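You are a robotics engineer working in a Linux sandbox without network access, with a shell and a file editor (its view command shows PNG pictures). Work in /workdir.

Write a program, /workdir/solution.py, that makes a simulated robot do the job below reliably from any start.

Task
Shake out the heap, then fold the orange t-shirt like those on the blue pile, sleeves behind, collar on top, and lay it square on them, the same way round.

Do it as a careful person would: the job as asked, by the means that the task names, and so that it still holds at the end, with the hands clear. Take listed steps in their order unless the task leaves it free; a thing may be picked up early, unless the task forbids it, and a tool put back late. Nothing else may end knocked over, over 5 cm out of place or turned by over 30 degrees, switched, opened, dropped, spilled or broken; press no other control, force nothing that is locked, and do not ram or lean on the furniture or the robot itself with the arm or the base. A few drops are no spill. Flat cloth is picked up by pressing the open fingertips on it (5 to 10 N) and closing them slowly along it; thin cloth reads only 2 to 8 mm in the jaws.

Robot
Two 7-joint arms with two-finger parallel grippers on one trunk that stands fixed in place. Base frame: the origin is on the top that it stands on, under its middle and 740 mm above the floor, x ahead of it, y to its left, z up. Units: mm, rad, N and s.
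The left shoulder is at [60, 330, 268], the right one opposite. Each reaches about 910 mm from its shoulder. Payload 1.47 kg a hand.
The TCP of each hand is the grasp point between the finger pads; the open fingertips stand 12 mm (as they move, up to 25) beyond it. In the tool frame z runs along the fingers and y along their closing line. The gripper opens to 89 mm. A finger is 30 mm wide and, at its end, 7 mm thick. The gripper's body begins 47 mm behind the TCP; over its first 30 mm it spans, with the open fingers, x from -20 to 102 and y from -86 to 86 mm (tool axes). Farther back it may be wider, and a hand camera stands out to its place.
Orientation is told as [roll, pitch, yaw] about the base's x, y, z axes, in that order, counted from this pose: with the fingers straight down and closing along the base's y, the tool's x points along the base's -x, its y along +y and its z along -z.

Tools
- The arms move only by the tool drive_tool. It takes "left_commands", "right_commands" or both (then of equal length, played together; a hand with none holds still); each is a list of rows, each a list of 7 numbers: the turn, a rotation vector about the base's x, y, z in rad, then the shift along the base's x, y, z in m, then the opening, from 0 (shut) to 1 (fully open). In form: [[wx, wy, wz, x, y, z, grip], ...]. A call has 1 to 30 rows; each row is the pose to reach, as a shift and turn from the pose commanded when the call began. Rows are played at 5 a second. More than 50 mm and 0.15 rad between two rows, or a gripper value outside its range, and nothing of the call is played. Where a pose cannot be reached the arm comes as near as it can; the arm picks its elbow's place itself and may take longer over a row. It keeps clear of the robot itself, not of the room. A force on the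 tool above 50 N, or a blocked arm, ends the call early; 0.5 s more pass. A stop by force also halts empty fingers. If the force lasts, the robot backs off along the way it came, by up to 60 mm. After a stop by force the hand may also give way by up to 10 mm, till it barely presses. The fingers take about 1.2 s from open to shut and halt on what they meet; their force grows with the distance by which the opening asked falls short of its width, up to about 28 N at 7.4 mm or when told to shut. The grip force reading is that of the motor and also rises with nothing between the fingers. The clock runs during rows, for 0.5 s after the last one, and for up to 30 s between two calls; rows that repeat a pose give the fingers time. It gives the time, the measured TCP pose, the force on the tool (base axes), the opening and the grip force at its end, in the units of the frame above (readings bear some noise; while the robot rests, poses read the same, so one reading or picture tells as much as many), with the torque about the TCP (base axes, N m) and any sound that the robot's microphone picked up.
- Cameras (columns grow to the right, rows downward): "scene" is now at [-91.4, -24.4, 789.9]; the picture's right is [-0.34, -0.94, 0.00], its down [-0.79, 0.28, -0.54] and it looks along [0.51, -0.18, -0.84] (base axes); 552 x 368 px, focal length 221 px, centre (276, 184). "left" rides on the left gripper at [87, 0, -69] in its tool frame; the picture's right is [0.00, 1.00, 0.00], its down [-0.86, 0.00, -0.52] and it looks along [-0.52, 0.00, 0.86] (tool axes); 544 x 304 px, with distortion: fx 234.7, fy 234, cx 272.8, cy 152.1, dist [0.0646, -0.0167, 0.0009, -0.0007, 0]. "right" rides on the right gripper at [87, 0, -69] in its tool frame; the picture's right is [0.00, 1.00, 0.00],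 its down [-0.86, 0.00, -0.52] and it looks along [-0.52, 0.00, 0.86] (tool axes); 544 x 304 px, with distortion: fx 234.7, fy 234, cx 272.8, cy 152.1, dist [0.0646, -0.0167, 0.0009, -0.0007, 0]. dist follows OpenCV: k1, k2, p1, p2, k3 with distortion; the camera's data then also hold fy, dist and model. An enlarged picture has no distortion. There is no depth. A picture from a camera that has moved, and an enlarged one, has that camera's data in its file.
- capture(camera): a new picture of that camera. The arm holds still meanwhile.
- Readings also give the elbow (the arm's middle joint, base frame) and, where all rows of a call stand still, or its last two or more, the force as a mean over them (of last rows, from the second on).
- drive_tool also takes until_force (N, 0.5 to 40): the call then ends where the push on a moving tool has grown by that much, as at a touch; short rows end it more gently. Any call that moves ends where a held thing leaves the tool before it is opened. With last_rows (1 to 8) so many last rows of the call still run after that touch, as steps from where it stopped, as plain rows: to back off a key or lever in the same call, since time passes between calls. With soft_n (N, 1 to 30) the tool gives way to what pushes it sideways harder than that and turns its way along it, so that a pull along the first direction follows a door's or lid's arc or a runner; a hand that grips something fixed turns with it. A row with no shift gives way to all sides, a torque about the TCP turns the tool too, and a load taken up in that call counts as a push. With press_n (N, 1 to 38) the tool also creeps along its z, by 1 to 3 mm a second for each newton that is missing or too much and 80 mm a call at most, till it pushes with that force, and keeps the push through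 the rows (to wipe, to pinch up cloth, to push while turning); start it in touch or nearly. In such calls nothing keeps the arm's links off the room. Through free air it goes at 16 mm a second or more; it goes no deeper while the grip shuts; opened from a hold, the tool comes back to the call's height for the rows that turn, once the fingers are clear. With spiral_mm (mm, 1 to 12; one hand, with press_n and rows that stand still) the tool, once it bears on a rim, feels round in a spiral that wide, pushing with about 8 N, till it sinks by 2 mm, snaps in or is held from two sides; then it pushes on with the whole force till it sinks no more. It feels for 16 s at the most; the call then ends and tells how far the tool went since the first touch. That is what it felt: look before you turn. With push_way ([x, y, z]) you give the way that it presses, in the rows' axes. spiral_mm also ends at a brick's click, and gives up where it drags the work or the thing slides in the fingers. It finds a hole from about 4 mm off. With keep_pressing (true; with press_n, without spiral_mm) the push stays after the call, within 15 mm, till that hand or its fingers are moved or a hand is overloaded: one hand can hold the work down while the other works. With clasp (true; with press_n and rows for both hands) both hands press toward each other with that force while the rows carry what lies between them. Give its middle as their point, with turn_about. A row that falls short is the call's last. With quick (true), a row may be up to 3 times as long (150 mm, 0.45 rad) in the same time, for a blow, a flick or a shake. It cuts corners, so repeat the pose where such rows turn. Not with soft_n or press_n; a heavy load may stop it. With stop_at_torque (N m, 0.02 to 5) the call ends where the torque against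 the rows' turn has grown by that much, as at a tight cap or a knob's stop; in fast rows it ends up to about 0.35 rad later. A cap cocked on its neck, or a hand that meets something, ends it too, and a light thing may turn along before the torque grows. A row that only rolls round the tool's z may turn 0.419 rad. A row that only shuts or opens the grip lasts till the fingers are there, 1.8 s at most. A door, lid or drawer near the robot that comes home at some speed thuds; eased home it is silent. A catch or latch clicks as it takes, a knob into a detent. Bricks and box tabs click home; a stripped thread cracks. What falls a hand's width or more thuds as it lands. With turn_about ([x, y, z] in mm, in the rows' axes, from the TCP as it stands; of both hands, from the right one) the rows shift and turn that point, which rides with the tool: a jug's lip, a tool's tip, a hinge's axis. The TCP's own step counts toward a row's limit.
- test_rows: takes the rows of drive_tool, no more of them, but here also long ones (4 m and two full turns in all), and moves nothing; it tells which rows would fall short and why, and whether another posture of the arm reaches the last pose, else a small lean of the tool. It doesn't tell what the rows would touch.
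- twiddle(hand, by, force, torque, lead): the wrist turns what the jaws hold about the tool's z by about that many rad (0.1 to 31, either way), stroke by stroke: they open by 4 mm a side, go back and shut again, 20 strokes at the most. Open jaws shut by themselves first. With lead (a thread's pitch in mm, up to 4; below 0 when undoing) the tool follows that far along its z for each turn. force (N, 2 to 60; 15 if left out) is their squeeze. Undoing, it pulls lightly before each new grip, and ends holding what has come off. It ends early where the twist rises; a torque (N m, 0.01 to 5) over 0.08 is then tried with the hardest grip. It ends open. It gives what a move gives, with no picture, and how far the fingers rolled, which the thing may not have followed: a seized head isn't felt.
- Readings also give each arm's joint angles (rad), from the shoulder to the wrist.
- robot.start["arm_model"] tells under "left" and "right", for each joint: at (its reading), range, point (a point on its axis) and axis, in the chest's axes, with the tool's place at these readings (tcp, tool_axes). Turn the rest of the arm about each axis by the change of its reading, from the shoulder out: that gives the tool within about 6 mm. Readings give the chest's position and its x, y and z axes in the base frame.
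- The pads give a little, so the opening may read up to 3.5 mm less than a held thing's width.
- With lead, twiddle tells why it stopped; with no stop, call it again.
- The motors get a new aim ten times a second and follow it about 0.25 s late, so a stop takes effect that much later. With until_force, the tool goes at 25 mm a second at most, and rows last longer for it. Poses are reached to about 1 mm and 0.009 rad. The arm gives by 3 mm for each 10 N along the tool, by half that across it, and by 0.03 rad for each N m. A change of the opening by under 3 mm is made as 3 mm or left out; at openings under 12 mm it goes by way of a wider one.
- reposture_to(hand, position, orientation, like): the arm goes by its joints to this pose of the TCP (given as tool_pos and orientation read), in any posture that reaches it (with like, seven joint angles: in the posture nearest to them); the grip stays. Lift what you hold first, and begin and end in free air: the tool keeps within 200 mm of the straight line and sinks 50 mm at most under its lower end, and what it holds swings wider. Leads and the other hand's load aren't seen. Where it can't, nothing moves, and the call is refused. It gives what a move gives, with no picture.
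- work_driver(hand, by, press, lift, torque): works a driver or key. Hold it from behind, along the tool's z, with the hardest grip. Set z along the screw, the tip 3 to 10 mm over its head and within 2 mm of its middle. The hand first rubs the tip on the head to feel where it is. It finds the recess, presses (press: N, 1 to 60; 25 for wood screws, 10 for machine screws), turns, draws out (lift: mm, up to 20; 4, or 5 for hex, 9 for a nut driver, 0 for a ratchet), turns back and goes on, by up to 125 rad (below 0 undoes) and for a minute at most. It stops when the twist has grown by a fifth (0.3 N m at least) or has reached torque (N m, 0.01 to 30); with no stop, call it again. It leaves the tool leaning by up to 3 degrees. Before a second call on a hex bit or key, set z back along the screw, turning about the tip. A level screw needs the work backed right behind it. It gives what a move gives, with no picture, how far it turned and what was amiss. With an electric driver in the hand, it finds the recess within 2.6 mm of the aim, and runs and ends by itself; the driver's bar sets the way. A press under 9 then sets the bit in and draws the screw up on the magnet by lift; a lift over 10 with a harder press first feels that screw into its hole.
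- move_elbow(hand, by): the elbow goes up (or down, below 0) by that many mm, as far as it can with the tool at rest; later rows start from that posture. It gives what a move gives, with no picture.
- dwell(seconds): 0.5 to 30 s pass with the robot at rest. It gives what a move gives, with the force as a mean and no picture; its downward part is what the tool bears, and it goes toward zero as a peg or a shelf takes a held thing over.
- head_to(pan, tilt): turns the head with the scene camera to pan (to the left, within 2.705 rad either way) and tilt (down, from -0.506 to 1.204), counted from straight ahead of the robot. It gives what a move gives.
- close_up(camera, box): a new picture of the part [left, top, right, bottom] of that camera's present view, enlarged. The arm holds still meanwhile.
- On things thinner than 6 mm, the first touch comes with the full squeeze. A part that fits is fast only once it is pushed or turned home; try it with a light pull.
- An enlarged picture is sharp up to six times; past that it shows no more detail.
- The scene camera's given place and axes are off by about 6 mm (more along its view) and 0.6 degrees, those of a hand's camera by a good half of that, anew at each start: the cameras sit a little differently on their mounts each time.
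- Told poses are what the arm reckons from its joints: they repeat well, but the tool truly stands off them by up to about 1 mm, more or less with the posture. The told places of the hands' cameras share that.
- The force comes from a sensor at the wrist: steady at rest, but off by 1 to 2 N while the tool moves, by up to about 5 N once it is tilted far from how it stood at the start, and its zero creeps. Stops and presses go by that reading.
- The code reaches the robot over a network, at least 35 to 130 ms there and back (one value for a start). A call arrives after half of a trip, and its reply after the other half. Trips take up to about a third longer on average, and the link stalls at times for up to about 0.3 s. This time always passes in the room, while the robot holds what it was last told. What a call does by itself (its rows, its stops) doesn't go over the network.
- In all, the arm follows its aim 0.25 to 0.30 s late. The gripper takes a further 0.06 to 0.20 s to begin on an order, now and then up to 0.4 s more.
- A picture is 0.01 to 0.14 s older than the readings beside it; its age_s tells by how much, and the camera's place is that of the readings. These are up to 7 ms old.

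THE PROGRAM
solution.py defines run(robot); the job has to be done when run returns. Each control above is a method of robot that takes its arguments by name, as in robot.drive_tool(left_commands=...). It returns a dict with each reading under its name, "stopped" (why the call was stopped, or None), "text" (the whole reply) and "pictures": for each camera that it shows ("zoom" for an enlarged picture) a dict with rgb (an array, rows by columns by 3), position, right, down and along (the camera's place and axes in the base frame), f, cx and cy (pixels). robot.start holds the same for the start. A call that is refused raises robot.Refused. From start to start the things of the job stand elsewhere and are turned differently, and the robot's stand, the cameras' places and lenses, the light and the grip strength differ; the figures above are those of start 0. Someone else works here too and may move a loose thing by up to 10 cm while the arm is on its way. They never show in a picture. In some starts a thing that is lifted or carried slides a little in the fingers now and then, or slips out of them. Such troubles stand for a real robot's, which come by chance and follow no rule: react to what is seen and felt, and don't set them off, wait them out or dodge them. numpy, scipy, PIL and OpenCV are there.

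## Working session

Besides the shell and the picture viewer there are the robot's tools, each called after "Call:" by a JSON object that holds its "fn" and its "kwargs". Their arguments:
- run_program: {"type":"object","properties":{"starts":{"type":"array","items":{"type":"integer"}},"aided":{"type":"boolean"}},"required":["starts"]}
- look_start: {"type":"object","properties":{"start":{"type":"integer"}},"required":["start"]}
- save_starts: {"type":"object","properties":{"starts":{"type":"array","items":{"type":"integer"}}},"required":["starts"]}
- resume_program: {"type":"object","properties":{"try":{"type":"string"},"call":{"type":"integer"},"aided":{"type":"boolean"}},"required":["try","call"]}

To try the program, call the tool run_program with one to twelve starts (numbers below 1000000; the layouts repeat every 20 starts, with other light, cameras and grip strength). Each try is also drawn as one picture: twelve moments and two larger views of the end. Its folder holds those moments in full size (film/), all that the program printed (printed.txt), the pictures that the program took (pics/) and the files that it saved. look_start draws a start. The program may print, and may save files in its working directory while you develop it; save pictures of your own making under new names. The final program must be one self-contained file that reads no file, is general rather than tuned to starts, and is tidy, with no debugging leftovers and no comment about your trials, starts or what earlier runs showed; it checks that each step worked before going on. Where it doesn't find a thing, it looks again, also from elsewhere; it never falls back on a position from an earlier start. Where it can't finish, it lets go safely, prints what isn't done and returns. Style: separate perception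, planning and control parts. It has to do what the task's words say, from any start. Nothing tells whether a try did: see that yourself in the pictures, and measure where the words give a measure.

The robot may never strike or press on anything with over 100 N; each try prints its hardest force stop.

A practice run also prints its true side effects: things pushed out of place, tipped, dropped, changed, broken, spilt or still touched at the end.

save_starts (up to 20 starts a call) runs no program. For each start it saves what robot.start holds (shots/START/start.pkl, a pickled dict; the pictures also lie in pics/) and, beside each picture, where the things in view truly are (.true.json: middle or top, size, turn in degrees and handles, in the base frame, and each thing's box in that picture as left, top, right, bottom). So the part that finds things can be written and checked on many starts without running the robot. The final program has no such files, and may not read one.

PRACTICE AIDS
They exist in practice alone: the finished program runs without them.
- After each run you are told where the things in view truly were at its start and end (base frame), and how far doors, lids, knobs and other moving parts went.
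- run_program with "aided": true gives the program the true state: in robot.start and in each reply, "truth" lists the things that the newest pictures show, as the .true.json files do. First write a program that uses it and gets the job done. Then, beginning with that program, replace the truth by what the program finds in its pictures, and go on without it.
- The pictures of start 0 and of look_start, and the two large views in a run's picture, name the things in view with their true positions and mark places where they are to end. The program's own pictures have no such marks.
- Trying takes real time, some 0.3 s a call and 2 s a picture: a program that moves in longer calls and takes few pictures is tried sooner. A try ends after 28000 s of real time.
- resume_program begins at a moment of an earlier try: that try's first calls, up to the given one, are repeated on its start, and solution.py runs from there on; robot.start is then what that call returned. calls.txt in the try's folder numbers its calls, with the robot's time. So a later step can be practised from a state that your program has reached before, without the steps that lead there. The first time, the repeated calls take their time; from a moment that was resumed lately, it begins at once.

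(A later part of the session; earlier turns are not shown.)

```bash
cd /workdir && grep -n "SHIRT_LENGTH\|HALF_BODY\|def length\|\.length\b\|self.rgb\|\.rgb" src/*.py && wc -l src/*.py solution.py
```

```text
src/dbg2.py:4:    im = cloth.rgb[..., ::-1].copy()
src/dbg2.py:25:    im = cv2.remap(view.rgb, c, None, cv2.INTER_CUBIC)
src/job.py:149:        show(self, cloth, "strip", [], [], [box.length, box.width, box.fill * 100])  #DBG
src/job.py:151:        self.require(abs(box.width - self.pile.width) < 24 and box.length > 400 and box.fill > 0.86,
src/job.py:154:        radius = beyond - grips[0].drag() - self.pile.length - 5
src/job.py:164:        show(self, cloth, "packet", [], [], [box.length, box.width, box.fill * 100])  #DBG
src/job.py:166:        misfit = max(abs(box.length - self.pile.length), abs(box.width - self.pile.width))
src/job.py:171:        hands, frame, path = self.hands, self.pile.frame, stack_path(self.pile, box.length)
src/plan.py:65:    return cloth.extreme(frame.place((0, sign * HALF_BODY)), sign * frame.left - frame.along, 80)
src/plan.py:73:    return abs(dist(left, right) - 2 * HALF_BODY) < 30 and np.abs(edge).max() < 18
src/plan.py:189:    radii = [HALF_BODY + (g.place - seam.origin) @ out - g.drag() - half_width + more
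src/plan.py:196:    end = box.length / 2
src/see.py:14:SHIRT_LENGTH, HALF_BODY = SHIRT[:, 0].max(), HALF_SHIRT[0][1]
src/see.py:90:        self.rgb = cv2.remap(picture["rgb"], pixels[..., 0], pixels[..., 1], cv2.INTER_LINEAR)
src/see.py:91:        light = np.log(cv2.GaussianBlur(self.rgb.astype(np.float32), (0, 0), 0.7) + 4)
src/see.py:137:        self.rgb = view.rgb  #DBG
src/see.py:154:    def length(self, frame, across):
src/see.py:321:        self.length, self.width = size[::-1] if quarters % 2 else size
src/see.py:322:        self.fill = cv2.contourArea(outline.astype(np.float32)) / (self.length * self.width)
src/see.py:325:        half = np.array([self.length, self.width]) / 2 + margin
src/see.py:329:        return (np.abs(self.frame.local(points)) < np.array([self.length, self.width]) / 2 + margin).all(-1)
src/see.py:337:        frame = Frame(box.frame.origin, box.frame.angle + (PI / 2 if box.width > box.length else 0.0))
src/see.py:339:        ends = [np.count_nonzero(s * along > max(box.length, box.width) / 2 - 18) for s in (1, -1)]
src/see.py:378:    half = np.array([pile.length, pile.width]) / 2 + 3
src/skills.py:69:        log("  pile", pile.frame.origin.round(), round(np.degrees(pile.frame.angle) + 90), round(pile.width), round(pile.length), round(pile.top))  #DBG
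   244 src/arms.py
    23 src/dbg.py
    60 src/dbg2.py
    49 src/head.py
   230 src/job.py
   238 src/plan.py
   390 src/see.py
   262 src/skills.py
     2 src/var.py
    25 src/x_clear.py
    24 src/x_common.py
    20 src/x_reach.py
    21 src/x_slide.py
    28 src/x_stack.py
    25 src/x_survey.py
  1382 solution.py
  3023 total
```

```bash
cd /workdir && sed -n 1,520p solution.py
```

```text
"""Shakes out an orange t-shirt, folds it like those on a blue pile, and lays it on them.

The shirt is lifted, shaken and laid out by ever better holds until it lies flat and face down. Then
both sides are folded in and the hem is folded up. Lifted by that fold, the shirt turns face up and is
laid on the pile. Lengths are in mm and angles in rad, in the robot's base frame.
"""
from contextlib import suppress

import cv2
import numpy as np
from scipy.optimize import least_squares
from scipy.spatial.transform import Rotation

PI = np.pi
HANDS = ("left", "right")
SIDE = {"left": 1, "right": -1}
SHOULDER = {"left": np.array([60.0, 330.0, 268.0]), "right": np.array([60.0, -330.0, 268.0])}
MOST_STEPS = 60


class Trouble(Exception):
    """A step did not work out."""


def unit(v):
    v = np.asarray(v, float)
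    return v / max(1e-9, np.linalg.norm(v))


def perp(v):
    """The vector turned a quarter to the left."""
    return np.array([-v[1], v[0]], float)


def angle_of(v):
    return float(np.arctan2(v[1], v[0]))


def heading(a):
    return np.array([np.cos(a), np.sin(a)])


def wrap(a):
    return (a + PI) % (2 * PI) - PI


def dist(a, b):
    return float(np.linalg.norm(np.asarray(a, float) - b))


# ---------------------------------------------------------------------------------------------
# Perception: pictures are redrawn as maps seen from straight above, in cells of CELL mm.
# ---------------------------------------------------------------------------------------------

CELL = 2.0
ORIGIN = np.array([40.0, -500.0])
GRID = np.stack(np.meshgrid(np.arange(ORIGIN[0], 720, CELL), np.arange(ORIGIN[1], 640, CELL),
                            indexing="ij"), -1)

# A flat t-shirt: along it from the hem, and to the left of its middle.
HALF_SHIRT = [(0, 160), (260, 163), (255, 198), (325, 228), (375, 188), (405, 145), (428, 90),
              (432, 62), (445, 53), (429, 30)]
SHIRT = np.array(HALF_SHIRT + [(a, -b) for a, b in HALF_SHIRT[::-1]], float)
SHIRT_LENGTH, HALF_BODY = SHIRT[:, 0].max(), HALF_SHIRT[0][1]


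def project(picture, points):
    """Pixel places of points given in the base frame."""
    ray = np.asarray(points, float) - picture["position"]
    depth = np.maximum(ray @ picture["along"], 1e-3)
    x, y = ray @ picture["right"] / depth, ray @ picture["down"] / depth
    if picture.get("dist") is not None:
        k1, k2, p1, p2, k3 = picture["dist"]
        r2 = np.minimum(x * x + y * y, 2.5)
        radial = 1 + r2 * (k1 + r2 * (k2 + r2 * k3))
        x, y = (x * radial + 2 * p1 * x * y + p2 * (r2 + 2 * x * x),
                y * radial + p1 * (r2 + 2 * y * y) + 2 * p2 * x * y)
    return np.stack([picture["cx"] + picture["f"] * x,
                     picture["cy"] + picture.get("fy", picture["f"]) * y], -1)


def corrected(picture, error):
    """The picture with its camera shifted and turned by the six numbers of its mount's error."""
    turn = Rotation.from_rotvec(error[3:])
    axes = {name: turn.apply(picture[name]) for name in ("right", "down", "along")}
    return dict(picture, position=picture["position"] + error[:3], **axes)


def camera_error(picture, pixels, places):
    """The likeliest error of a camera's mount, given where it showed some known places."""
    spread = np.array([6.0, 6.0, 10.0, 0.012, 0.012, 0.012])

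    def misfit(values):
        off = project(corrected(picture, values * spread), places) - pixels
        return np.append(off.ravel() * 250.0 / picture["f"], values)

    return least_squares(misfit, np.zeros(6), loss="soft_l1", f_scale=2.0).x * spread


def disc(radius):
    size = 2 * int(round(radius / CELL)) + 1
    return cv2.getStructuringElement(cv2.MORPH_ELLIPSE, (size, size))


def grown(mask, by):
    change = cv2.dilate if by > 0 else cv2.erode
    return change(mask.astype(np.uint8), disc(abs(by))) > 0


def cells_of(points):
    """Places as (column, row) of the map."""
    return np.round((np.asarray(points, float) - ORIGIN) / CELL).astype(np.int32)[..., ::-1].copy()


def painted(polygon):
    return cv2.fillPoly(np.zeros(GRID.shape[:2], np.uint8), [cells_of(polygon)], 1) > 0


def outlines(mask):
    """The outlines of the patches in a mask, in mm, the largest first."""
    found, _ = cv2.findContours(mask.astype(np.uint8), cv2.RETR_EXTERNAL, cv2.CHAIN_APPROX_NONE)
    found = sorted(found, key=cv2.contourArea, reverse=True)
    return [ORIGIN + CELL * c[:, 0, ::-1] for c in found]


def area_of(mask):
    return np.count_nonzero(mask) * CELL ** 2


class Map:
    """One picture redrawn on the level z, its colours told apart against the table's own."""

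    WOOD = (0.2, 4.85, -0.32)        # log of red over green, of green, and of blue over green

    def __init__(self, picture, z, rows=None):
        pixels = project(picture, np.dstack([GRID, np.full(GRID.shape[:2], z)])).astype(np.float32) - 0.5
        height, width = picture["rgb"].shape[:2]
        self.z = z
        self.seen = ((pixels > 0) & (pixels < (width - 1, (rows or height) - 1))).all(-1)
        self.rgb = cv2.remap(picture["rgb"], pixels[..., 0], pixels[..., 1], cv2.INTER_LINEAR)
        light = np.log(cv2.GaussianBlur(self.rgb.astype(np.float32), (0, 0), 0.7) + 4)
        red, green, blue = light[..., 0] - light[..., 1], light[..., 1], light[..., 2] - light[..., 1]
        wood = self.seen & (red > 0.05) & (red < 0.36) & (blue < -0.2) & (green > 4.1)
        red, green, blue = (c - (np.median(c[wood]) if area_of(wood) > 2000 else usual)
                            for c, usual in zip((red, green, blue), self.WOOD))
        self.light = np.dstack([2 * red, 0.5 * green, 2 * blue])
        self.orange = self.seen & (red > 0.17)
        self.blue = self.seen & (red < -0.3) & (blue > 0.4)
        self.white = self.seen & (red < 0.1) & (red > -0.3) & (blue > 0.17) & (green > -0.35)


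def table_edges(view):
    """The x of the table's far edge and the y of its right edge: the first steps in colour outward."""
    bare = view.seen & ~grown(view.orange | view.blue, 10)
    x, y = GRID[:, 0, 0], GRID[0, :, 1]
    edges = []
    for axis, places, band in ((1, x, (y > -330) & (y < 150)), (0, -y, (x > 400) & (x < 560))):
        colour = np.ma.masked_array(view.light, np.dstack([~bare] * 3)).compress(band, axis)
        colour = np.ma.median(colour, axis)
        step = np.ma.abs(colour[6:] - colour[:-6]).sum(1).filled(0.0)
        step[places[3:-3] < (450, 300)[1 - axis]] = 0.0
        if step.max() < 0.15:
            raise Trouble("the table's edges are not in view")
        edges.append(float(places[3:-3][step > min(0.7 * step.max(), 0.22)].min() + CELL))
    return edges[0], -edges[1]


class Cloth:
    """The orange shirt's patch in a map."""

    def __init__(self, view, edges):
        room = (GRID[..., 0] < edges[0] + 45) & (GRID[..., 1] > edges[1] - 8)
        patches = outlines(grown(grown(view.orange & room, -2), 2))
        if not patches or area_of(painted(patches[0])) < 8000:
            raise Trouble("the orange shirt is not in view")
        hull = painted(cv2.convexHull(patches[0].astype(np.float32))[:, 0])
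        filled = painted(patches[0])
        self.print = view.white & filled
        self.outline = outlines(filled | (grown(view.white, 2) & hull))[0]
        self.mask = painted(self.outline)
        self.points = GRID[self.mask]
        self.middle = self.points.mean(0)
        self.z = view.z
        on_table = (GRID[..., 0] < edges[0]) & (GRID[..., 1] > edges[1])
        self.known = on_table & view.seen & (self.mask | ~grown(view.white, 4))
        self.whole = not (grown(self.mask, 4) & ~view.seen).any()

    def shows_print(self):
        return area_of(self.print) > 700

    def extreme(self, near, way, within=50.0):
        """The outline's point near a place that lies farthest along a way."""
        gap = np.linalg.norm(self.outline - near, axis=1)
        close = self.outline[gap < max(within, gap.min() + 15)]
        return close[np.argmax(close @ way)]

    def end(self, frame, across, way=1):
        """The outline's point farthest along a frame (or back along it), that far to the left."""
        local = frame.local(self.outline)
        gap = np.abs(local[:, 1] - across)
        return self.outline[np.argmax(way * local[:, 0] - 20 * np.maximum(gap - 4, 0))]

    def length(self, frame, across):
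        return dist(self.end(frame, across), self.end(frame, across, -1))

    def side(self, frame, sign, first, last):
        """The straight line along the left or right edge between two stations of a frame."""
        along, across = frame.local(self.outline).T
        on_side = (along > first) & (along < last) & (sign * across > 0)
        if np.count_nonzero(on_side) < 20:
            raise Trouble("the shirt's side is not where it should be")
        slope, offset = np.polyfit(along[on_side], across[on_side], 1)
        return Frame(frame.place((0, offset)), frame.angle + np.arctan(slope))


class Frame:
    """A place and a heading on the table."""

    def __init__(self, origin, angle):
        self.origin, self.angle = np.asarray(origin, float), float(angle)
        self.along, self.left = heading(angle), perp(heading(angle))

    def place(self, local):
        return self.origin + np.asarray(local, float) @ np.array([self.along, self.left])

    def local(self, points):
        return (np.asarray(points, float) - self.origin) @ np.array([self.along, self.left]).T


def clipped(polygon, normal, offset):
    """The part of a polygon that lies behind a line."""
    side = polygon @ normal - offset
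    kept = []
    for i in range(len(polygon)):
        if (side[i - 1] < 0) != (side[i] < 0):
            kept.append(polygon[i - 1] + (polygon[i] - polygon[i - 1]) * side[i - 1] / (side[i - 1] - side[i]))
        if side[i] < 0:
            kept.append(polygon[i])
    return np.array(kept).reshape(-1, 2)


class Shape:
    """The t-shirt lying somewhere, with all that is beyond one line folded over."""

    CENTRE = np.array([225.0, 0.0])
    STEP, SIZE = 4.0, 200

    def __init__(self, x, y, angle, fold_angle=0.0, fold_offset=400.0):
        self.values = np.array([x, y, angle, fold_angle, fold_offset], float)
        self.frame = Frame((x, y) - self.CENTRE[0] * heading(angle), angle)
        self.normal = heading(fold_angle)
        self.offset = fold_offset + self.CENTRE @ self.normal
        self.score = 0.0

    def is_folded(self, local):
        return np.asarray(local, float) @ self.normal > self.offset

    def place(self, local):
        """Where points of the flat shirt lie."""
        beyond = np.maximum(np.asarray(local, float) @ self.normal - self.offset, 0.0)
        return self.frame.place(local - 2 * beyond[..., None] * self.normal)

    def parts(self):
        """The outlines of the part that stays and of the one that is folded over."""
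        return [self.place(clipped(SHIRT, s * self.normal, s * self.offset)) for s in (1, -1)]

    @classmethod
    def raster(cls, polygons, middle):
        image = np.zeros((cls.SIZE, cls.SIZE), np.uint8)
        for polygon in polygons:
            if len(polygon) > 2:
                fine = ((polygon - middle) / cls.STEP + cls.SIZE / 2) * 16
                cv2.fillPoly(image, [np.round(fine).astype(np.int32)], 1, shift=4)
        return image

    @classmethod
    def signature(cls, image):
        """A raster's middle, and its farthest reach from there in each of 72 directions."""
        moments = cv2.moments(image, True)
        middle = np.array([moments["m10"], moments["m01"]]) / moments["m00"]
        rim = np.vstack(cv2.findContours(image, cv2.RETR_EXTERNAL, cv2.CHAIN_APPROX_NONE)[0])[:, 0] - middle
        reach = np.zeros(72)
        sector = np.round(np.arctan2(rim[:, 1], rim[:, 0]) * 36 / PI).astype(int) % 72
        np.maximum.at(reach, sector, np.linalg.norm(rim, axis=1))
        return (middle - cls.SIZE / 2) * cls.STEP, reach


def improved(shape, target, known, middle, free):
    """Climbs to the nearest best overlap with the known part of a raster, changing the first `free` values."""
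    def scored(values):
        trial = Shape(*values)
        image = Shape.raster(trial.parts(), middle) & known
        trial.score = np.count_nonzero(image & target) / max(1, np.count_nonzero(image | target))
        return trial

    best = scored(shape.values)
    for scale in (1.0, 0.5, 0.25, 0.12):
        steps = np.diag([12.0, 12.0, 0.06, 0.1, 16.0])[:free] * scale
        if free > 3:
            shift = heading(best.values[2] + best.values[3])
            steps = np.vstack([steps, np.array([*(-12 * shift), 0, 0, 12.0]) * scale])
        for _ in range(8):
            before = best
            for step in (*steps, *-steps):
                trial = scored(best.values + step)
                if trial.score > best.score:
                    best = trial
            if best is before:
                break
    return best


def fit_shirt(cloth, expected=None):
    """The flat shape and the once folded shape that cover the cloth best, as far as the table is in view.

    Shapes that head the expected way are preferred.
    """
    def likely(angle):
        return expected is not None and abs(wrap(angle - expected)) < 0.45

    def rank(shape):
        return shape.score + 0.05 * likely(shape.frame.angle)

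    target = Shape.raster([cloth.outline], cloth.middle)
    _, seen = Shape.signature(target)
    turned = np.array([np.roll(seen, -k) for k in range(72)])
    folds = [(0.0, 400.0)] + [(a, d) for a in np.radians(np.arange(0, 360, 15)) for d in range(0, 220, 25)]
    guesses = []
    for fold in folds:
        middle, reach = Shape.signature(Shape.raster(Shape(0, 0, 0, *fold).parts(), (0, 0)))
        misfit = np.abs(turned - reach).mean(1)
        for k in np.flatnonzero((misfit <= np.roll(misfit, 1)) & (misfit <= np.roll(misfit, -1))):
            place = cloth.middle - Frame((0, 0), k * PI / 36).place(middle)
            guesses.append((misfit[k], (*place, k * PI / 36, *fold)))
    guesses.sort()
    known = Shape.raster(outlines(cloth.known)[:1], cloth.middle)
    target &= known
    flat = [improved(Shape(*v), target, known, cloth.middle, 3) for _, v in guesses if v[4] == 400.0]
    chosen = guesses[:12] + [guess for guess in guesses[12:] if likely(guess[1][2])][:4]
    folded = [improved(Shape(*v), target, known, cloth.middle, 5) for _, v in chosen]
    return max(flat, key=rank), max(folded + flat, key=rank)


def shift_between(cloth, view, point, radius=60.0, most=36.0):
    """How far the cloth round a point lies from where it was seen before, and the share that disagrees."""
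    column, row = np.clip(cells_of(point), 0, np.array(GRID.shape[1::-1]) - 1)
    r, m = int(radius / CELL), int(most / CELL)

    def cut(mask, half):
        return np.pad(mask.astype(np.float32), half)[row:row + 2 * half + 1, column:column + 2 * half + 1]

    weight = cut(view.seen, r) * disc(radius)
    if weight.sum() < 0.3 * disc(radius).sum():
        raise Trouble("the place to pinch is not in the hand's view")
    now = cut(view.orange | (view.white & grown(cloth.print, most)), r)
    wrong = cv2.matchTemplate(cut(cloth.mask, r + m), weight * (1 - 2 * now), cv2.TM_CCORR)
    wrong = (wrong + (weight * now).sum()) / weight.sum()
    shifts = -CELL * (np.dstack(np.indices(wrong.shape)) - m)
    best = np.unravel_index(np.argmin(wrong + 6e-5 * (shifts ** 2).sum(-1)), wrong.shape)
    return shifts[best], float(wrong[best])


class Box:
    """The smallest rectangle round an outline. Its frame is in its middle and heads nearest to an angle."""

    def __init__(self, outline, near):
        middle, size, degrees = cv2.minAreaRect(outline.astype(np.float32))
        quarters = round(wrap(near - np.radians(degrees)) / (PI / 2))
        self.frame = Frame(middle, wrap(np.radians(degrees) + quarters * PI / 2))
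        self.length, self.width = size[::-1] if quarters % 2 else size
        self.fill = cv2.contourArea(outline.astype(np.float32)) / (self.length * self.width)

    def corners(self, margin=0.0):
        half = np.array([self.length, self.width]) / 2 + margin
        return self.frame.place(half * [(-1, 1), (1, 1), (1, -1), (-1, -1)])

    def covers(self, points, margin=0.0):
        return (np.abs(self.frame.local(points)) < np.array([self.length, self.width]) / 2 + margin).all(-1)


class Pile(Box):
    """The top shirt of the pile. Its frame heads from the collar, where it is less square, to the fold."""

    def __init__(self, outline, top):
        box = Box(outline, 0.0)
        frame = Frame(box.frame.origin, box.frame.angle + (PI / 2 if box.width > box.length else 0.0))
        along = frame.local(GRID[painted(outline)])[:, 0]
        ends = [np.count_nonzero(s * along > max(box.length, box.width) / 2 - 18) for s in (1, -1)]
        super().__init__(outline, frame.angle + (PI if ends[0] < ends[1] else 0.0))
        self.top = top


def blue_outline(view, near):
    """The outline of the shirt-sized blue patch nearest to a place."""
    patches = [c for c in outlines(grown(grown(view.blue, -4), 4))[:4] if 25000 < area_of(painted(c)) < 90000]
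    if not patches:
        raise Trouble("the blue pile is not in view")
    return min(patches, key=lambda c: dist(c.mean(0), near))


def middle_of(outline):
    return GRID[painted(outline)].mean(0)


def measure_pile(aside, above, turned, near):
    """The pile from three pictures of a hand's camera.

    Its rim lies on the level where the views from aside and from above agree. The view with the hand
    turned half round cancels the error of the camera's mount.
    """
    def outline(picture, z):
        return blue_outline(Map(picture, z), near)

    low, high = 20.0, 60.0
    gap, later = (middle_of(outline(above, z)) - middle_of(outline(aside, z)) for z in (low, high))
    rim = low - (high - low) * (gap @ (later - gap)) / dist(later, gap) ** 2
    if not 5 < rim < 150:
        raise Trouble("the pile's height is unclear")
    first, second, third = (outline(picture, rim) for picture in (aside, above, turned))
    shift = (middle_of(third) - middle_of(second)) / 2
    return Pile(outlines(painted(first) & painted(second))[0] + shift, rim + 14.0)


def faults_of(outline, shows_print, pile):
    """What is wrong with the folded shirt that has this outline, if it is to lie square on the pile."""
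    local = pile.frame.local(outline)
    half = np.array([pile.length, pile.width]) / 2 + 3
    beyond = np.array([local.max(0), -local.min(0)]) - half
    box = Box(outline, pile.frame.angle)
    between_ends = local[(local[:, 0] > local[:, 0].min() + 35) & (local[:, 0] < local[:, 0].max() - 15), 1]
    sides = [side for side in (between_ends[between_ends > 0], -between_ends[between_ends < 0]) if len(side)]
    faults = {"its front is not on top": not shows_print,
              "its edges are off the pile's": np.abs(beyond).max() > 24,
              "its size is not the pile's": np.abs(beyond.sum(0)).max() > 26,
              "it is not square": box.fill < 0.82,
              "something sticks out": any(side.max() - np.median(side) > 16 for side in sides)}
    return [fault for fault, found in faults.items() if found]


# ---------------------------------------------------------------------------------------------
# Planning: where to pinch, and where to take what is pinched.
# ---------------------------------------------------------------------------------------------

class Grip:
    """A pinch at a place, with the jaws closing along a way from an opening."""

    def __init__(self, place, closing, opening):
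        self.place, self.closing, self.opening = np.asarray(place, float), closing, opening

    def drag(self):
        """How far from the place the cloth lies that the closing fingers bring there."""
        return self.opening / 2 + 2


def reaches(grips):
    return np.array([dist(grip.place, SHOULDER[hand][:2]) for grip, hand in zip(grips, HANDS)])


def arm_gap(grips):
    """How near the arms come, seen from above, when the left hand takes the first grip and the right the second."""
    left, right = (np.linspace(SHOULDER[hand][:2], grip.place, 60) for grip, hand in zip(grips, HANDS))
    return np.linalg.norm(left[:, None] - right, axis=2).min()


def within_reach(grips):
    uncrossed = unit(grips[0].place - grips[1].place)[1] > -0.25
    return uncrossed and arm_gap(grips) > 100 and all(140 < reach < 770 for reach in reaches(grips))


def left_first(grips):
    return max(grips, grips[::-1], key=arm_gap)


def tip_grips(cloth, room, attempt):
    """The two ends of a heap that lie farthest apart in some room; later attempts take a third corner in."""
    patches = outlines(cloth.mask & room)
    if not patches:
        raise Trouble("the shirt lies out of reach")
    rim = np.vstack(patches)
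    gaps = np.linalg.norm(rim[:, None] - rim, axis=2)
    tips = [rim[i] for i in np.unravel_index(np.argmax(gaps), gaps.shape)]
    along, across = np.abs(Frame(np.mean(tips, axis=0), angle_of(tips[1] - tips[0])).local(rim)).T
    third = rim[np.argmax(across + 0.4 * along * (across > 0.5 * across.max()))]
    choices = []
    for pair in (tips, [third, tips[0]], [third, tips[1]]):
        ways = [unit(p - GRID[cloth.mask & room & (np.linalg.norm(GRID - p, axis=2) < 45)].mean(0)) for p in pair]
        inset = np.clip((dist(*pair) - 150) / 2, 0, 20)
        grips = left_first([Grip(p - inset * way, perp(way), 55) for p, way in zip(pair, ways)])
        if within_reach(grips) and dist(*pair) > (210 if choices else 140):
            choices.append(grips)
    if not choices:
        raise Trouble("there is no room for two hands on the shirt")
    return choices[attempt % len(choices)]


def collar_grips(cloth, frame):
    """Two places at the near end of a shirt that lies on the pile."""
    across = frame.local(cloth.middle)[1] + np.array([72, -72])
    station = max(frame.local(cloth.end(frame, b, -1))[0] for b in across) + 28
    return [Grip(frame.place((station, b)), frame.along, 44) for b in across]


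def hem_corner(cloth, frame, sign):
    return cloth.extreme(frame.place((0, sign * HALF_BODY)), sign * frame.left - frame.along, 80)


def hem_is_clear(cloth, frame):
    """Whether the hem shows as a straight edge of its full width."""
    left, right = (hem_corner(cloth, frame, sign) for sign in (1, -1))
    hem = Frame((left + right) / 2, angle_of(left - right) - PI / 2)
    edge = hem.local([cloth.end(hem, across, -1) for across in range(-120, 121, 30)])[:, 0]
    return abs(dist(left, right) - 2 * HALF_BODY) < 30 and np.abs(edge).max() < 18


def is_shapeless(cloth, shape):
    return shape.score < (0.72 if hem_is_clear(cloth, shape.frame) else 0.84)


def lies_on(pile, cloth):
    return pile.covers(cloth.points, 50).mean() > 0.6
```

```bash
cd /workdir && sed -n 520,960p solution.py
```

```text
    return pile.covers(cloth.points, 50).mean() > 0.6


def hem_grips(cloth, frame):
    corners = [hem_corner(cloth, frame, sign) for sign in (1, -1)]
    left = unit(corners[0] - corners[1])
    along = -perp(left)
    return [Grip(c - 18 * sign * left + 12 * along, along, 42) for c, sign in zip(corners, (1, -1))]


def shoulder_grip(cloth, frame, sign):
    along, across = frame.local(cloth.outline).T
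    widest = np.max(sign * across[along > along.max() - 190])
    return Grip(cloth.end(frame, sign * min(152, widest - 22)) - 10 * frame.along, frame.along, 44)


def side_grips(cloth, frame):
    """Hem and shoulder of either side; first the side that the arms reach with more ease."""
    pairs = []
    for sign in (1, -1):
        top = cloth.end(frame, sign * 160) - 18 * frame.along - 8 * sign * frame.left
        hem = hem_corner(cloth, frame, sign) + 18 * frame.along - 12 * sign * frame.left
        pairs.append([Grip(hem, frame.left, 42), Grip(top, frame.left, 44)])
    return sorted(pairs, key=lambda pair: np.abs(reaches(pair) - 470).max())


def next_hold(cloth, shape, last):
    """The name and the grips of the hold that brings the shirt nearer to lying flat, face down.

    A shirt that lies face up is first laid crosswise, and then taken up from its other side.
    """
    holds = [("shoulders", [shoulder_grip(cloth, shape.frame, sign) for sign in (1, -1)])]
    if last == "side":
        holds.append(("hem", hem_grips(cloth, shape.frame)))
    elif last != "hem" and not shape.is_folded([(42, 140), (42, -140)]).any():
        holds.insert(0, ("hem", hem_grips(cloth, shape.frame)))
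    if last == "tips" or shape.is_folded([(330, 0)]).any():
        choices = [(name, left_first(grips)) for name, grips in holds]
    else:
        choices = [(name, grips[::-1] if cloth.shows_print() else grips) for name, grips in holds]
    if last != "side":
        choices += [("side", grips) for grips in side_grips(cloth, shape.frame)]
    choices += [(name, left_first(grips)) for name, grips in holds]
    return next((c for c in choices if within_reach(c[1])), choices[-1])


def going_round(holds):
    """Whether the latest holds show that the shirt's shape is misread."""
    return holds[-3:] == holds[-1:] * 3 or (len(holds) > 9 and "tips" not in holds[-9:])


def free_lane(pile, outline, hem_x, margin, angles=(0.0,)):
    """The frame nearest to the robot's middle in which an outline lies clear of the pile."""
    taken = painted(pile.corners(margin))
    frames = [Frame((hem_x, y), angle) for y in np.arange(-10.0, -221.0, -10.0) for angle in angles]
    return next((frame for frame in frames if not (painted(frame.place(outline)) & taken).any()), frames[-1])


def lay_path(hold, lane, far_edge):
    """Where the middle between the hands goes to lay the hanging shirt out: x, y and z."""
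    if hold == "tips":
        lane = max(lane, -150)
        return [(210, lane, 430), (240, lane, 370), (far_edge - 80, lane, 105)]
    if hold == "hem":
        return [(far_edge + 25, lane, 470), (far_edge - 75, lane, 390), (205, lane, 65)]
    if hold == "side":
        lane, end = np.clip(lane, -190, -120), far_edge - 52
        return [(end - 370, lane, 425), (end - 325, lane, 385), (end - 40, lane, 70), (end, lane, 32)]
    steps = ((385, 435), (345, 395), (60, 100), (0, 85), (0, 32))
    return [(far_edge - before, lane, z) for before, z in steps]


def clearance_slide(pile, grip):
    """How far to the right the shirt has to go for the fingers at a grip to clear the pile."""
    return next((by for by in range(0, 100, 10) if not pile.covers(grip.place - (0, by), 42)), 100)


def lies_flat(cloth, flat, lane):
    """Whether the shirt lies flat and face down in its lane, with its collar ahead."""
    return (flat.score > 0.925 and not cloth.shows_print() and abs(wrap(flat.frame.angle)) < 0.2
            and flat.frame.origin[0] > 125 and -100 < flat.frame.origin[1] - lane < 60)


def collar_is_out(cloth, frame, far_edge):
    """Whether the shirt has its full length, or hangs over the table's edge."""
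    ends = np.array([cloth.end(frame, across) for across in (-85, 0, 85)])
    return ((frame.local(ends)[:, 0] > 408) | (ends[:, 0] > far_edge - 3)).all()


def sleeve_tip(cloth, frame, sign):
    return cloth.extreme(frame.place((330, sign * 220)), sign * frame.left + 0.4 * frame.along, 90)


def short_sleeves(cloth, frame, right_edge, least):
    """The hands on whose side a sleeve lies on the table and ends less than that far from the middle."""
    tips = [sleeve_tip(cloth, frame, SIDE[hand]) for hand in HANDS]
    return [hand for hand, tip in zip(HANDS, tips) if abs(frame.local(tip)[1]) < least and tip[1] > right_edge + 6]


def side_fold(cloth, frame, sign, half_width):
    """The grips for folding one side in, the way that it goes, and each hand's distance from the fold."""
    seam = cloth.side(frame, sign, 30, 220)
    out = sign * seam.left
    grips = [Grip(sleeve_tip(cloth, frame, sign) - 7 * out - 8 * seam.along, out, 40),
             Grip(hem_corner(cloth, frame, sign) - 3 * out + 18 * seam.along, out, 40)][::sign]
    radii = [HALF_BODY + (g.place - seam.origin) @ out - g.drag() - half_width + more
             for g, more in zip(grips, (5, 19)[::sign])]
    return grips, -out, radii


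def near_grips(cloth, box, inset, opening, least_span):
    """Grips at both near corners of a partly folded shirt, and how much of it lies beyond them."""
    end = box.length / 2
    slants = [wrap(cloth.side(box.frame, sign, 30 - end, end - 40).angle - box.frame.angle) for sign in (1, -1)]
    frame = Frame(box.frame.origin, box.frame.angle + np.mean(slants))
    sides = [frame.local(cloth.side(frame, sign, 30 - end, 110 - end).place((25 - end, 0)))[1] for sign in (1, -1)]
    half = max(sides[0] - sides[1] - 26, least_span) / 2
    across = np.mean(sides) + np.array([half, -half])
    station = max(frame.local(cloth.end(frame, b, -1))[0] for b in across) + inset
    return [Grip(frame.place((station, b)), frame.along, opening) for b in across], end - station


def stack_path(pile, length):
    """Where the middle between the hands goes to lay the shirt, which hangs from its fold, on the pile."""
    steps = [(-0.92, 1.12), (-0.88, 0.80), (-0.70, 0.73), (-0.48, 0.60), (-0.28, 0.42), (-0.11, 0.22)]
    steps = np.vstack([np.array(steps) * length, (0.0, 18.0)]) + (length / 2 - 19, pile.top + TIP)
    return [(*pile.frame.place((along, 0)), z) for along, z in steps]


def arc(radius, short=0.0):
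    """Shifts onward and up that turn a flap over its fold, ending an angle short of flat."""
    turns = np.linspace(0, PI - short, 9)[1:]
    share = turns / turns[-1]
    return list(zip(radius * (1 - np.cos(turns)), radius * np.sin(turns) * (0.75 + 0.25 * share ** 4) + 8 * share))


def yaws_for(grips, goal, nearer):
    """Each hand's yaw: its wrist has room to take the grips across a frame, and the cameras don't meet
    when the hands come nearer."""
    span = grips[0].place - grips[1].place
    options = []
    for hand, grip, sign in zip(HANDS, grips, (1, -1)):
        middle = later = middle_yaw(hand, grip.place)
        if goal is not None:
            later = middle_yaw(hand, goal.place((0, sign * np.linalg.norm(span) / 2)))
            later -= wrap(angle_of(goal.left) - angle_of(span))
        yaws = [middle + wrap(angle_of(s * grip.closing) - PI / 2 - middle) for s in (1, -1)]
        options.append([(yaw, max(abs(yaw - middle), abs(yaw - later) - 0.2),
                         max(0.0, sign * heading(yaw) @ unit(span))) for yaw in yaws])

    def cost(pair):
        room = np.linalg.norm(span) - nearer - 95 - 90 * (pair[0][2] + pair[1][2])
        return sum(roll ** 2 + 100 * max(0.0, roll - YAW_PLAY) for _, roll, _ in pair) + 0.5 * max(0.0, -room)

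    return [option[0] for option in min(((a, b) for a in options[0] for b in options[1]), key=cost)]


# ---------------------------------------------------------------------------------------------
# Control
# ---------------------------------------------------------------------------------------------

FULL_OPEN = 88.8
TIP = 24.0                       # fingertips beyond the TCP when half shut or shut
UPPER_ARM, FOREARM = 297.7, 351.2
YAW_PLAY = 2.85                  # how far the wrist rolls from its middle
PARK = {"left": (380.0, 480.0, 300.0), "right": (380.0, -480.0, 300.0)}


def middle_yaw(hand, p):
    """The tool's yaw at p with the wrist in the middle of its range."""
    return angle_of(np.asarray(p[:2]) - SHOULDER[hand][:2]) + PI


def rotation_of(yaw, lean):
    """Lean is the way that the fingers swing out from straight down, times the angle."""
    return Rotation.from_rotvec([lean[1], -lean[0], 0.0]) * Rotation.from_euler("z", yaw)


def tip_shift(lean):
    """How far the TCP moves when an upright hand leans about its fingertips."""
    return TIP * (rotation_of(0.0, lean).apply([0.0, 0.0, 1.0]) - (0.0, 0.0, 1.0))


def lean_to_reach(hand, p, lean, way=None):
    """The lean nearest to the wished one that leaves the arm neither stretched nor folded back.

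    What has to be added goes along a given way, if that is of any use, else along the arm.
    """
    offset = np.asarray(p, float) - SHOULDER[hand]
    if way is None or way @ unit(offset[:2]) < 0.5:
        way = unit(offset[:2])
    extra = np.arange(-0.9, 1.2 if np.hypot(*offset[:2]) > 350 else 0.005, 0.01)
    leans = np.asarray(lean, float) + extra[:, None] * way
    tilt = np.linalg.norm(leans, axis=1, keepdims=True) + 1e-9
    fingers = np.hstack([leans / tilt * np.sin(tilt), -np.cos(tilt)])
    flange = offset - 246.0 * fingers
    outward = np.append(unit(offset[:2]), 0.3)
    side = outward - fingers * (fingers @ outward)[:, None]
    wrist = flange - 76.0 * side / np.linalg.norm(side, axis=1, keepdims=True)
    reach = np.linalg.norm(wrist, axis=1)
    bend = np.arccos(np.clip((UPPER_ARM ** 2 + reach ** 2 - FOREARM ** 2) / (2 * UPPER_ARM * reach), -1, 1))
    elbow = UPPER_ARM * np.cos(np.arctan2(wrist[:, 2], wrist[:, :2] @ outward[:2]) + bend)
    strain = np.maximum(0.0, np.maximum(185.0 - reach, reach - 622.0)) + np.maximum(0.0, -105.0 - elbow)
    return leans[np.argmin(strain + np.abs(extra))]


class Arms:
    """Moves both hands along way points and checks that they got there.

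    A pose is [x, y, z, yaw, lean x, lean y, opening]. A wish is the same for an upright hand,
    which then leans about its fingertips. A way point is a dict that changes any of the wish's
    p (position), z, by (a shift), yaw, lean and w (opening), in at least n rows.
    """

    def __init__(self, robot):
        self.robot = robot
        self.reply = robot.start
        self.pose = {hand: np.append(np.zeros(6), self.width(hand)) for hand in HANDS}
        self.wish = {hand: np.zeros(7) for hand in HANDS}
        self.sync()

    def call(self, name, **args):
        try:
            reply = getattr(self.robot, name)(**args)
        except self.robot.Refused as refusal:
            raise Trouble(str(refusal)) from refusal
        if "left_tool_pos" in reply:
            self.reply = reply
        return reply

    def sync(self):
        """Takes the measured poses as the commanded ones."""
        for hand in HANDS:
            p = np.array(self.reply[hand + "_tool_pos"], float)
            turn = Rotation.from_euler("xyz", self.reply[hand + "_orientation"])
            fingers = turn.apply([0.0, 0.0, -1.0])
            lean = unit(fingers[:2]) * np.arctan2(np.hypot(*fingers[:2]), -fingers[2])
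            yaw = (rotation_of(0.0, lean).inv() * turn).as_rotvec()[2]
            roll = self.reply[hand + "_joint angles"][6] * SIDE[hand]
            near = middle_yaw(hand, p) + roll
            p[2] -= 0.3 * max(0.0, self.force(hand)[2] - 1.0)
            self.pose[hand] = np.array([*p, near + wrap(yaw - near), *lean, self.pose[hand][6]])
            self.wish[hand] = np.array([*(p - tip_shift(lean)), self.pose[hand][3],
                                        *self.wish[hand][4:6], self.pose[hand][6]])

    def at(self, hand):
        return self.wish[hand][:3].copy()

    def yaw(self, hand):
        return self.wish[hand][3]

    def lean(self, hand):
        return self.wish[hand][4:6].copy()

    def width(self, hand):
        return self.reply[hand + "_width"]

    def force(self, hand):
        return np.array(self.reply[hand + "_ft_force"], float)

    @staticmethod
    def feasible(hand, wish):
        pose = wish.copy()
        middle = middle_yaw(hand, wish)
        pose[3] = np.clip(wish[3], middle - YAW_PLAY, middle + YAW_PLAY)
        pose[4:6] = lean_to_reach(hand, wish[:3], wish[4:6])
        pose[:3] += tip_shift(pose[4:6])
        return pose

    def move(self, ways, step=48.0, hold=0, **options):
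        """Plays the way points of each hand in `ways` together."""
        ways = {h: [w] if isinstance(w, dict) else w for h, w in ways.items()}
        turn = 0.4 if options.get("quick") else 0.14
        poses = {h: [] for h in ways}
        for index in range(max(len(w) for w in ways.values())):
            goal, rows = {}, 1
            for hand, way in ways.items():
                point = way[index] if index < len(way) else {}
                g = goal[hand] = self.wish[hand].copy()
                g[:len(point.get("p", ()))] = point.get("p", ())
                g[2] = point.get("z", g[2])
                g[:3] += point.get("by", 0.0)
                g[3], g[4:6] = point.get("yaw", g[3]), point.get("lean", g[4:6])
                g[6] = point.get("w", g[6])
                change = g - self.wish[hand]
                rows = max(rows, point.get("n", 1), int(np.ceil(np.linalg.norm(change[:3]) / step)),
                           int(np.ceil(np.linalg.norm(change[3:6]) / turn)))
            for hand in ways:
                for wish in np.linspace(self.wish[hand], goal[hand], rows + 1)[1:]:
                    poses[hand].append(self.feasible(hand, wish))
                self.wish[hand] = goal[hand]
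        for hand in ways:
            poses[hand] += [poses[hand][-1]] * hold
        while next(iter(poses.values())):
            if self.play(poses, options):
                break

    def rows_for(self, poses, scale):
        """Up to 30 rows for each hand; puts poses in between where a step is too long."""
        rows = {h: [] for h in poses}
        last = {h: np.zeros(6) for h in poses}
        back = {h: rotation_of(self.pose[h][3], self.pose[h][4:6]).inv() for h in poses}
        done = 0
        while done < min(30, len(next(iter(poses.values())))):
            new = {}
            for hand in poses:
                pose = poses[hand][done]
                turn = (rotation_of(pose[3], pose[4:6]) * back[hand]).as_rotvec()
                new[hand] = np.append(turn, (pose[:3] - self.pose[hand][:3]) / 1000)
            if done and any(np.linalg.norm(last[h][:3]) > 2.6 for h in poses):
                break
            if any(dist(new[h][:3], last[h][:3]) > 0.149 * scale
                   or dist(new[h][3:], last[h][3:]) > 0.0499 * scale for h in poses):
                for hand in poses:
                    before = poses[hand][done - 1] if done else self.pose[hand]
                    poses[hand].insert(done, (before + poses[hand][done]) / 2)
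                continue
            for hand in poses:
                grip = np.clip(poses[hand][done][6] / FULL_OPEN, 0.0, 1.0)
                rows[hand].append([float(v) for v in (*new[hand], grip)])
            last, done = new, done + 1
        return rows

    def play(self, poses, options):
        """Plays and removes the first poses. True if the call ended at the asked force."""
        rows = self.rows_for(poses, 3 if options.get("quick") else 1)
        reply = self.call("drive_tool", **{h + "_commands": r for h, r in rows.items()}, **options)
        for hand in poses:
            self.pose[hand] = poses[hand][len(rows[hand]) - 1]
            del poses[hand][:len(rows[hand])]
        miss = max(dist(reply[h + "_tool_pos"], self.pose[h][:3]) for h in poses)
        stopped = reply["stopped"]
        if stopped or miss > 10 or "press_n" in options:
            self.sync()
        if stopped and "until_force" in options and "as was asked" in stopped:
            return True
        if stopped:
            raise Trouble(stopped)
        if miss > 25 and "press_n" not in options:
            raise Trouble("a hand fell short by %.0f mm" % miss)
        return False

    def travel(self, goals, then=(), hold=1):
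        """Swings empty hands round their shoulders to their goals, and on through further way points.

        Where one hand bars the other's way, they go in the other order.
        """
        def inward(hand):
            ends = [angle_of(p[:2] - SHOULDER[hand][:2]) for p in (starts[hand], wishes[hand])]
            return (ends[0] - ends[1]) * SIDE[hand]

        starts = {hand: self.wish[hand].copy() for hand in goals}
        wishes = {hand: np.array([*g["p"], g["yaw"], *g["lean"], starts[hand][6]]) for hand, g in goals.items()}
        order = sorted(goals, key=inward, reverse=True)
        barred = [hand for hand in order if not self.reposture(hand, wishes[hand])]
        first = order[0]
        if barred and first not in barred and inward(first) > 0 and self.reposture(first, starts[first]):
            barred.append(first)
        for hand in barred:
            if not self.reposture(hand, wishes[hand]):
                self.move({hand: [self.halfway(hand, wishes[hand]), goals[hand]]}, step=110, quick=True)
        self.move({hand: [goal, *then] for hand, goal in goals.items()}, step=110, hold=hold, quick=True)

    def halfway(self, hand, wish):
        """A way point toward a wish that keeps the hand away from its own shoulder."""
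        middle = (self.wish[hand] + wish) / 2
        ends = [p[:2] - SHOULDER[hand][:2] for p in (self.wish[hand], wish)]
        if dist(middle[:2], SHOULDER[hand][:2]) < 380:
            middle[:2] = SHOULDER[hand][:2] + 380 * unit(unit(ends[0]) + unit(ends[1]))
        return dict(p=middle[:3], yaw=middle[3], lean=middle[4:6])

    def reposture(self, hand, wish):
        """Takes a hand to a wish by its joints, with the elbow straight up. False if it can't go so."""
        pose = self.feasible(hand, wish)
        middle = middle_yaw(hand, pose)
        like = [SIDE[hand] * (PI - middle), 0.0, 0.0, 1.9, 0.0, 1.2, SIDE[hand] * (pose[3] - middle)]
        try:
            reply = self.call("reposture_to", hand=hand, position=pose[:3].tolist(), like=like,
                              orientation=rotation_of(pose[3], pose[4:6]).as_euler("xyz").tolist())
        except Trouble:
            return False
        self.wish[hand] = wish.copy()
        self.sync()
        if reply["stopped"]:
            raise Trouble(reply["stopped"])
        return True

    def parked(self, hand):
        middle = middle_yaw(hand, PARK[hand])
        return dict(p=PARK[hand], yaw=np.clip(self.yaw(hand), middle - 1.6, middle + 1.6), lean=(0, 0))

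    def park(self, hands=HANDS):
        """Takes the empty hands out of the head camera's view."""
        goals = {hand: self.parked(hand) for hand in hands if dist(self.at(hand), PARK[hand]) > 10}
        if goals:
            self.travel(goals, hold=0)


class Eyes:
    """Takes the pictures, and learns the head camera's error from what the hands' cameras see."""

    AREA = [(x, y, 0) for x in (120, 625) for y in (-440, 250)]
    WIDE = [(x, y, 0) for x in (80, 625) for y in (-440, 560)]

    def __init__(self, arms):
        self.arms = arms
        self.error, self.pixels, self.places = np.zeros(6), [], []
        self.scene = self.bare = self.edges = self.pile_patch = self.seen_by_head = None

    def survey(self, pan, tilt):
        """Aims the head, and finds the table's edges."""
        self.arms.park()
        self.arms.call("head_to", pan=pan, tilt=tilt)
        self.error, self.pixels, self.places = np.zeros(6), [], []
        self.scene = self.picture("scene")
        self.bare = self.enlarged(self.AREA)
        self.edges = table_edges(Map(self.bare, 0))

    def picture(self, camera):
        return self.arms.call("capture", camera=camera)["pictures"][camera]

    def enlarged(self, places):
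        pixels = np.clip(project(self.scene, places), 0, self.scene["rgb"].shape[1::-1])
        box = [int(v) for v in (*pixels.min(0), *pixels.max(0))]
        return corrected(self.arms.call("close_up", camera="scene", box=box)["pictures"]["zoom"], self.error)

    def from_above(self, hand, place, height, aside=0.0, turned=False):
        """A picture from a hand's camera that looks down on a place, from over it or from aside."""
        middle = middle_yaw(hand, place)
        yaw = middle + PI / 2 * (1 if (self.arms.yaw(hand) > middle) != turned else -1)
        side, tilt = -heading(yaw), 0.37 - np.arctan2(aside, height)
        tcp = place + side * (aside - 87 * np.cos(tilt) + 69 * np.sin(tilt))
        z = height - 87 * np.sin(tilt) - 69 * np.cos(tilt)
        p = np.append(tcp, z) - tip_shift(side * tilt)
        self.arms.travel({hand: dict(p=p, yaw=yaw, lean=side * tilt, w=FULL_OPEN)}, hold=2)
        return self.picture(hand)

    def cloth(self):
        """The shirt as the head sees it, with the arms out of the way; failing that, as a hand sees it."""
        self.arms.park()
        for area in (self.AREA, self.WIDE):
```

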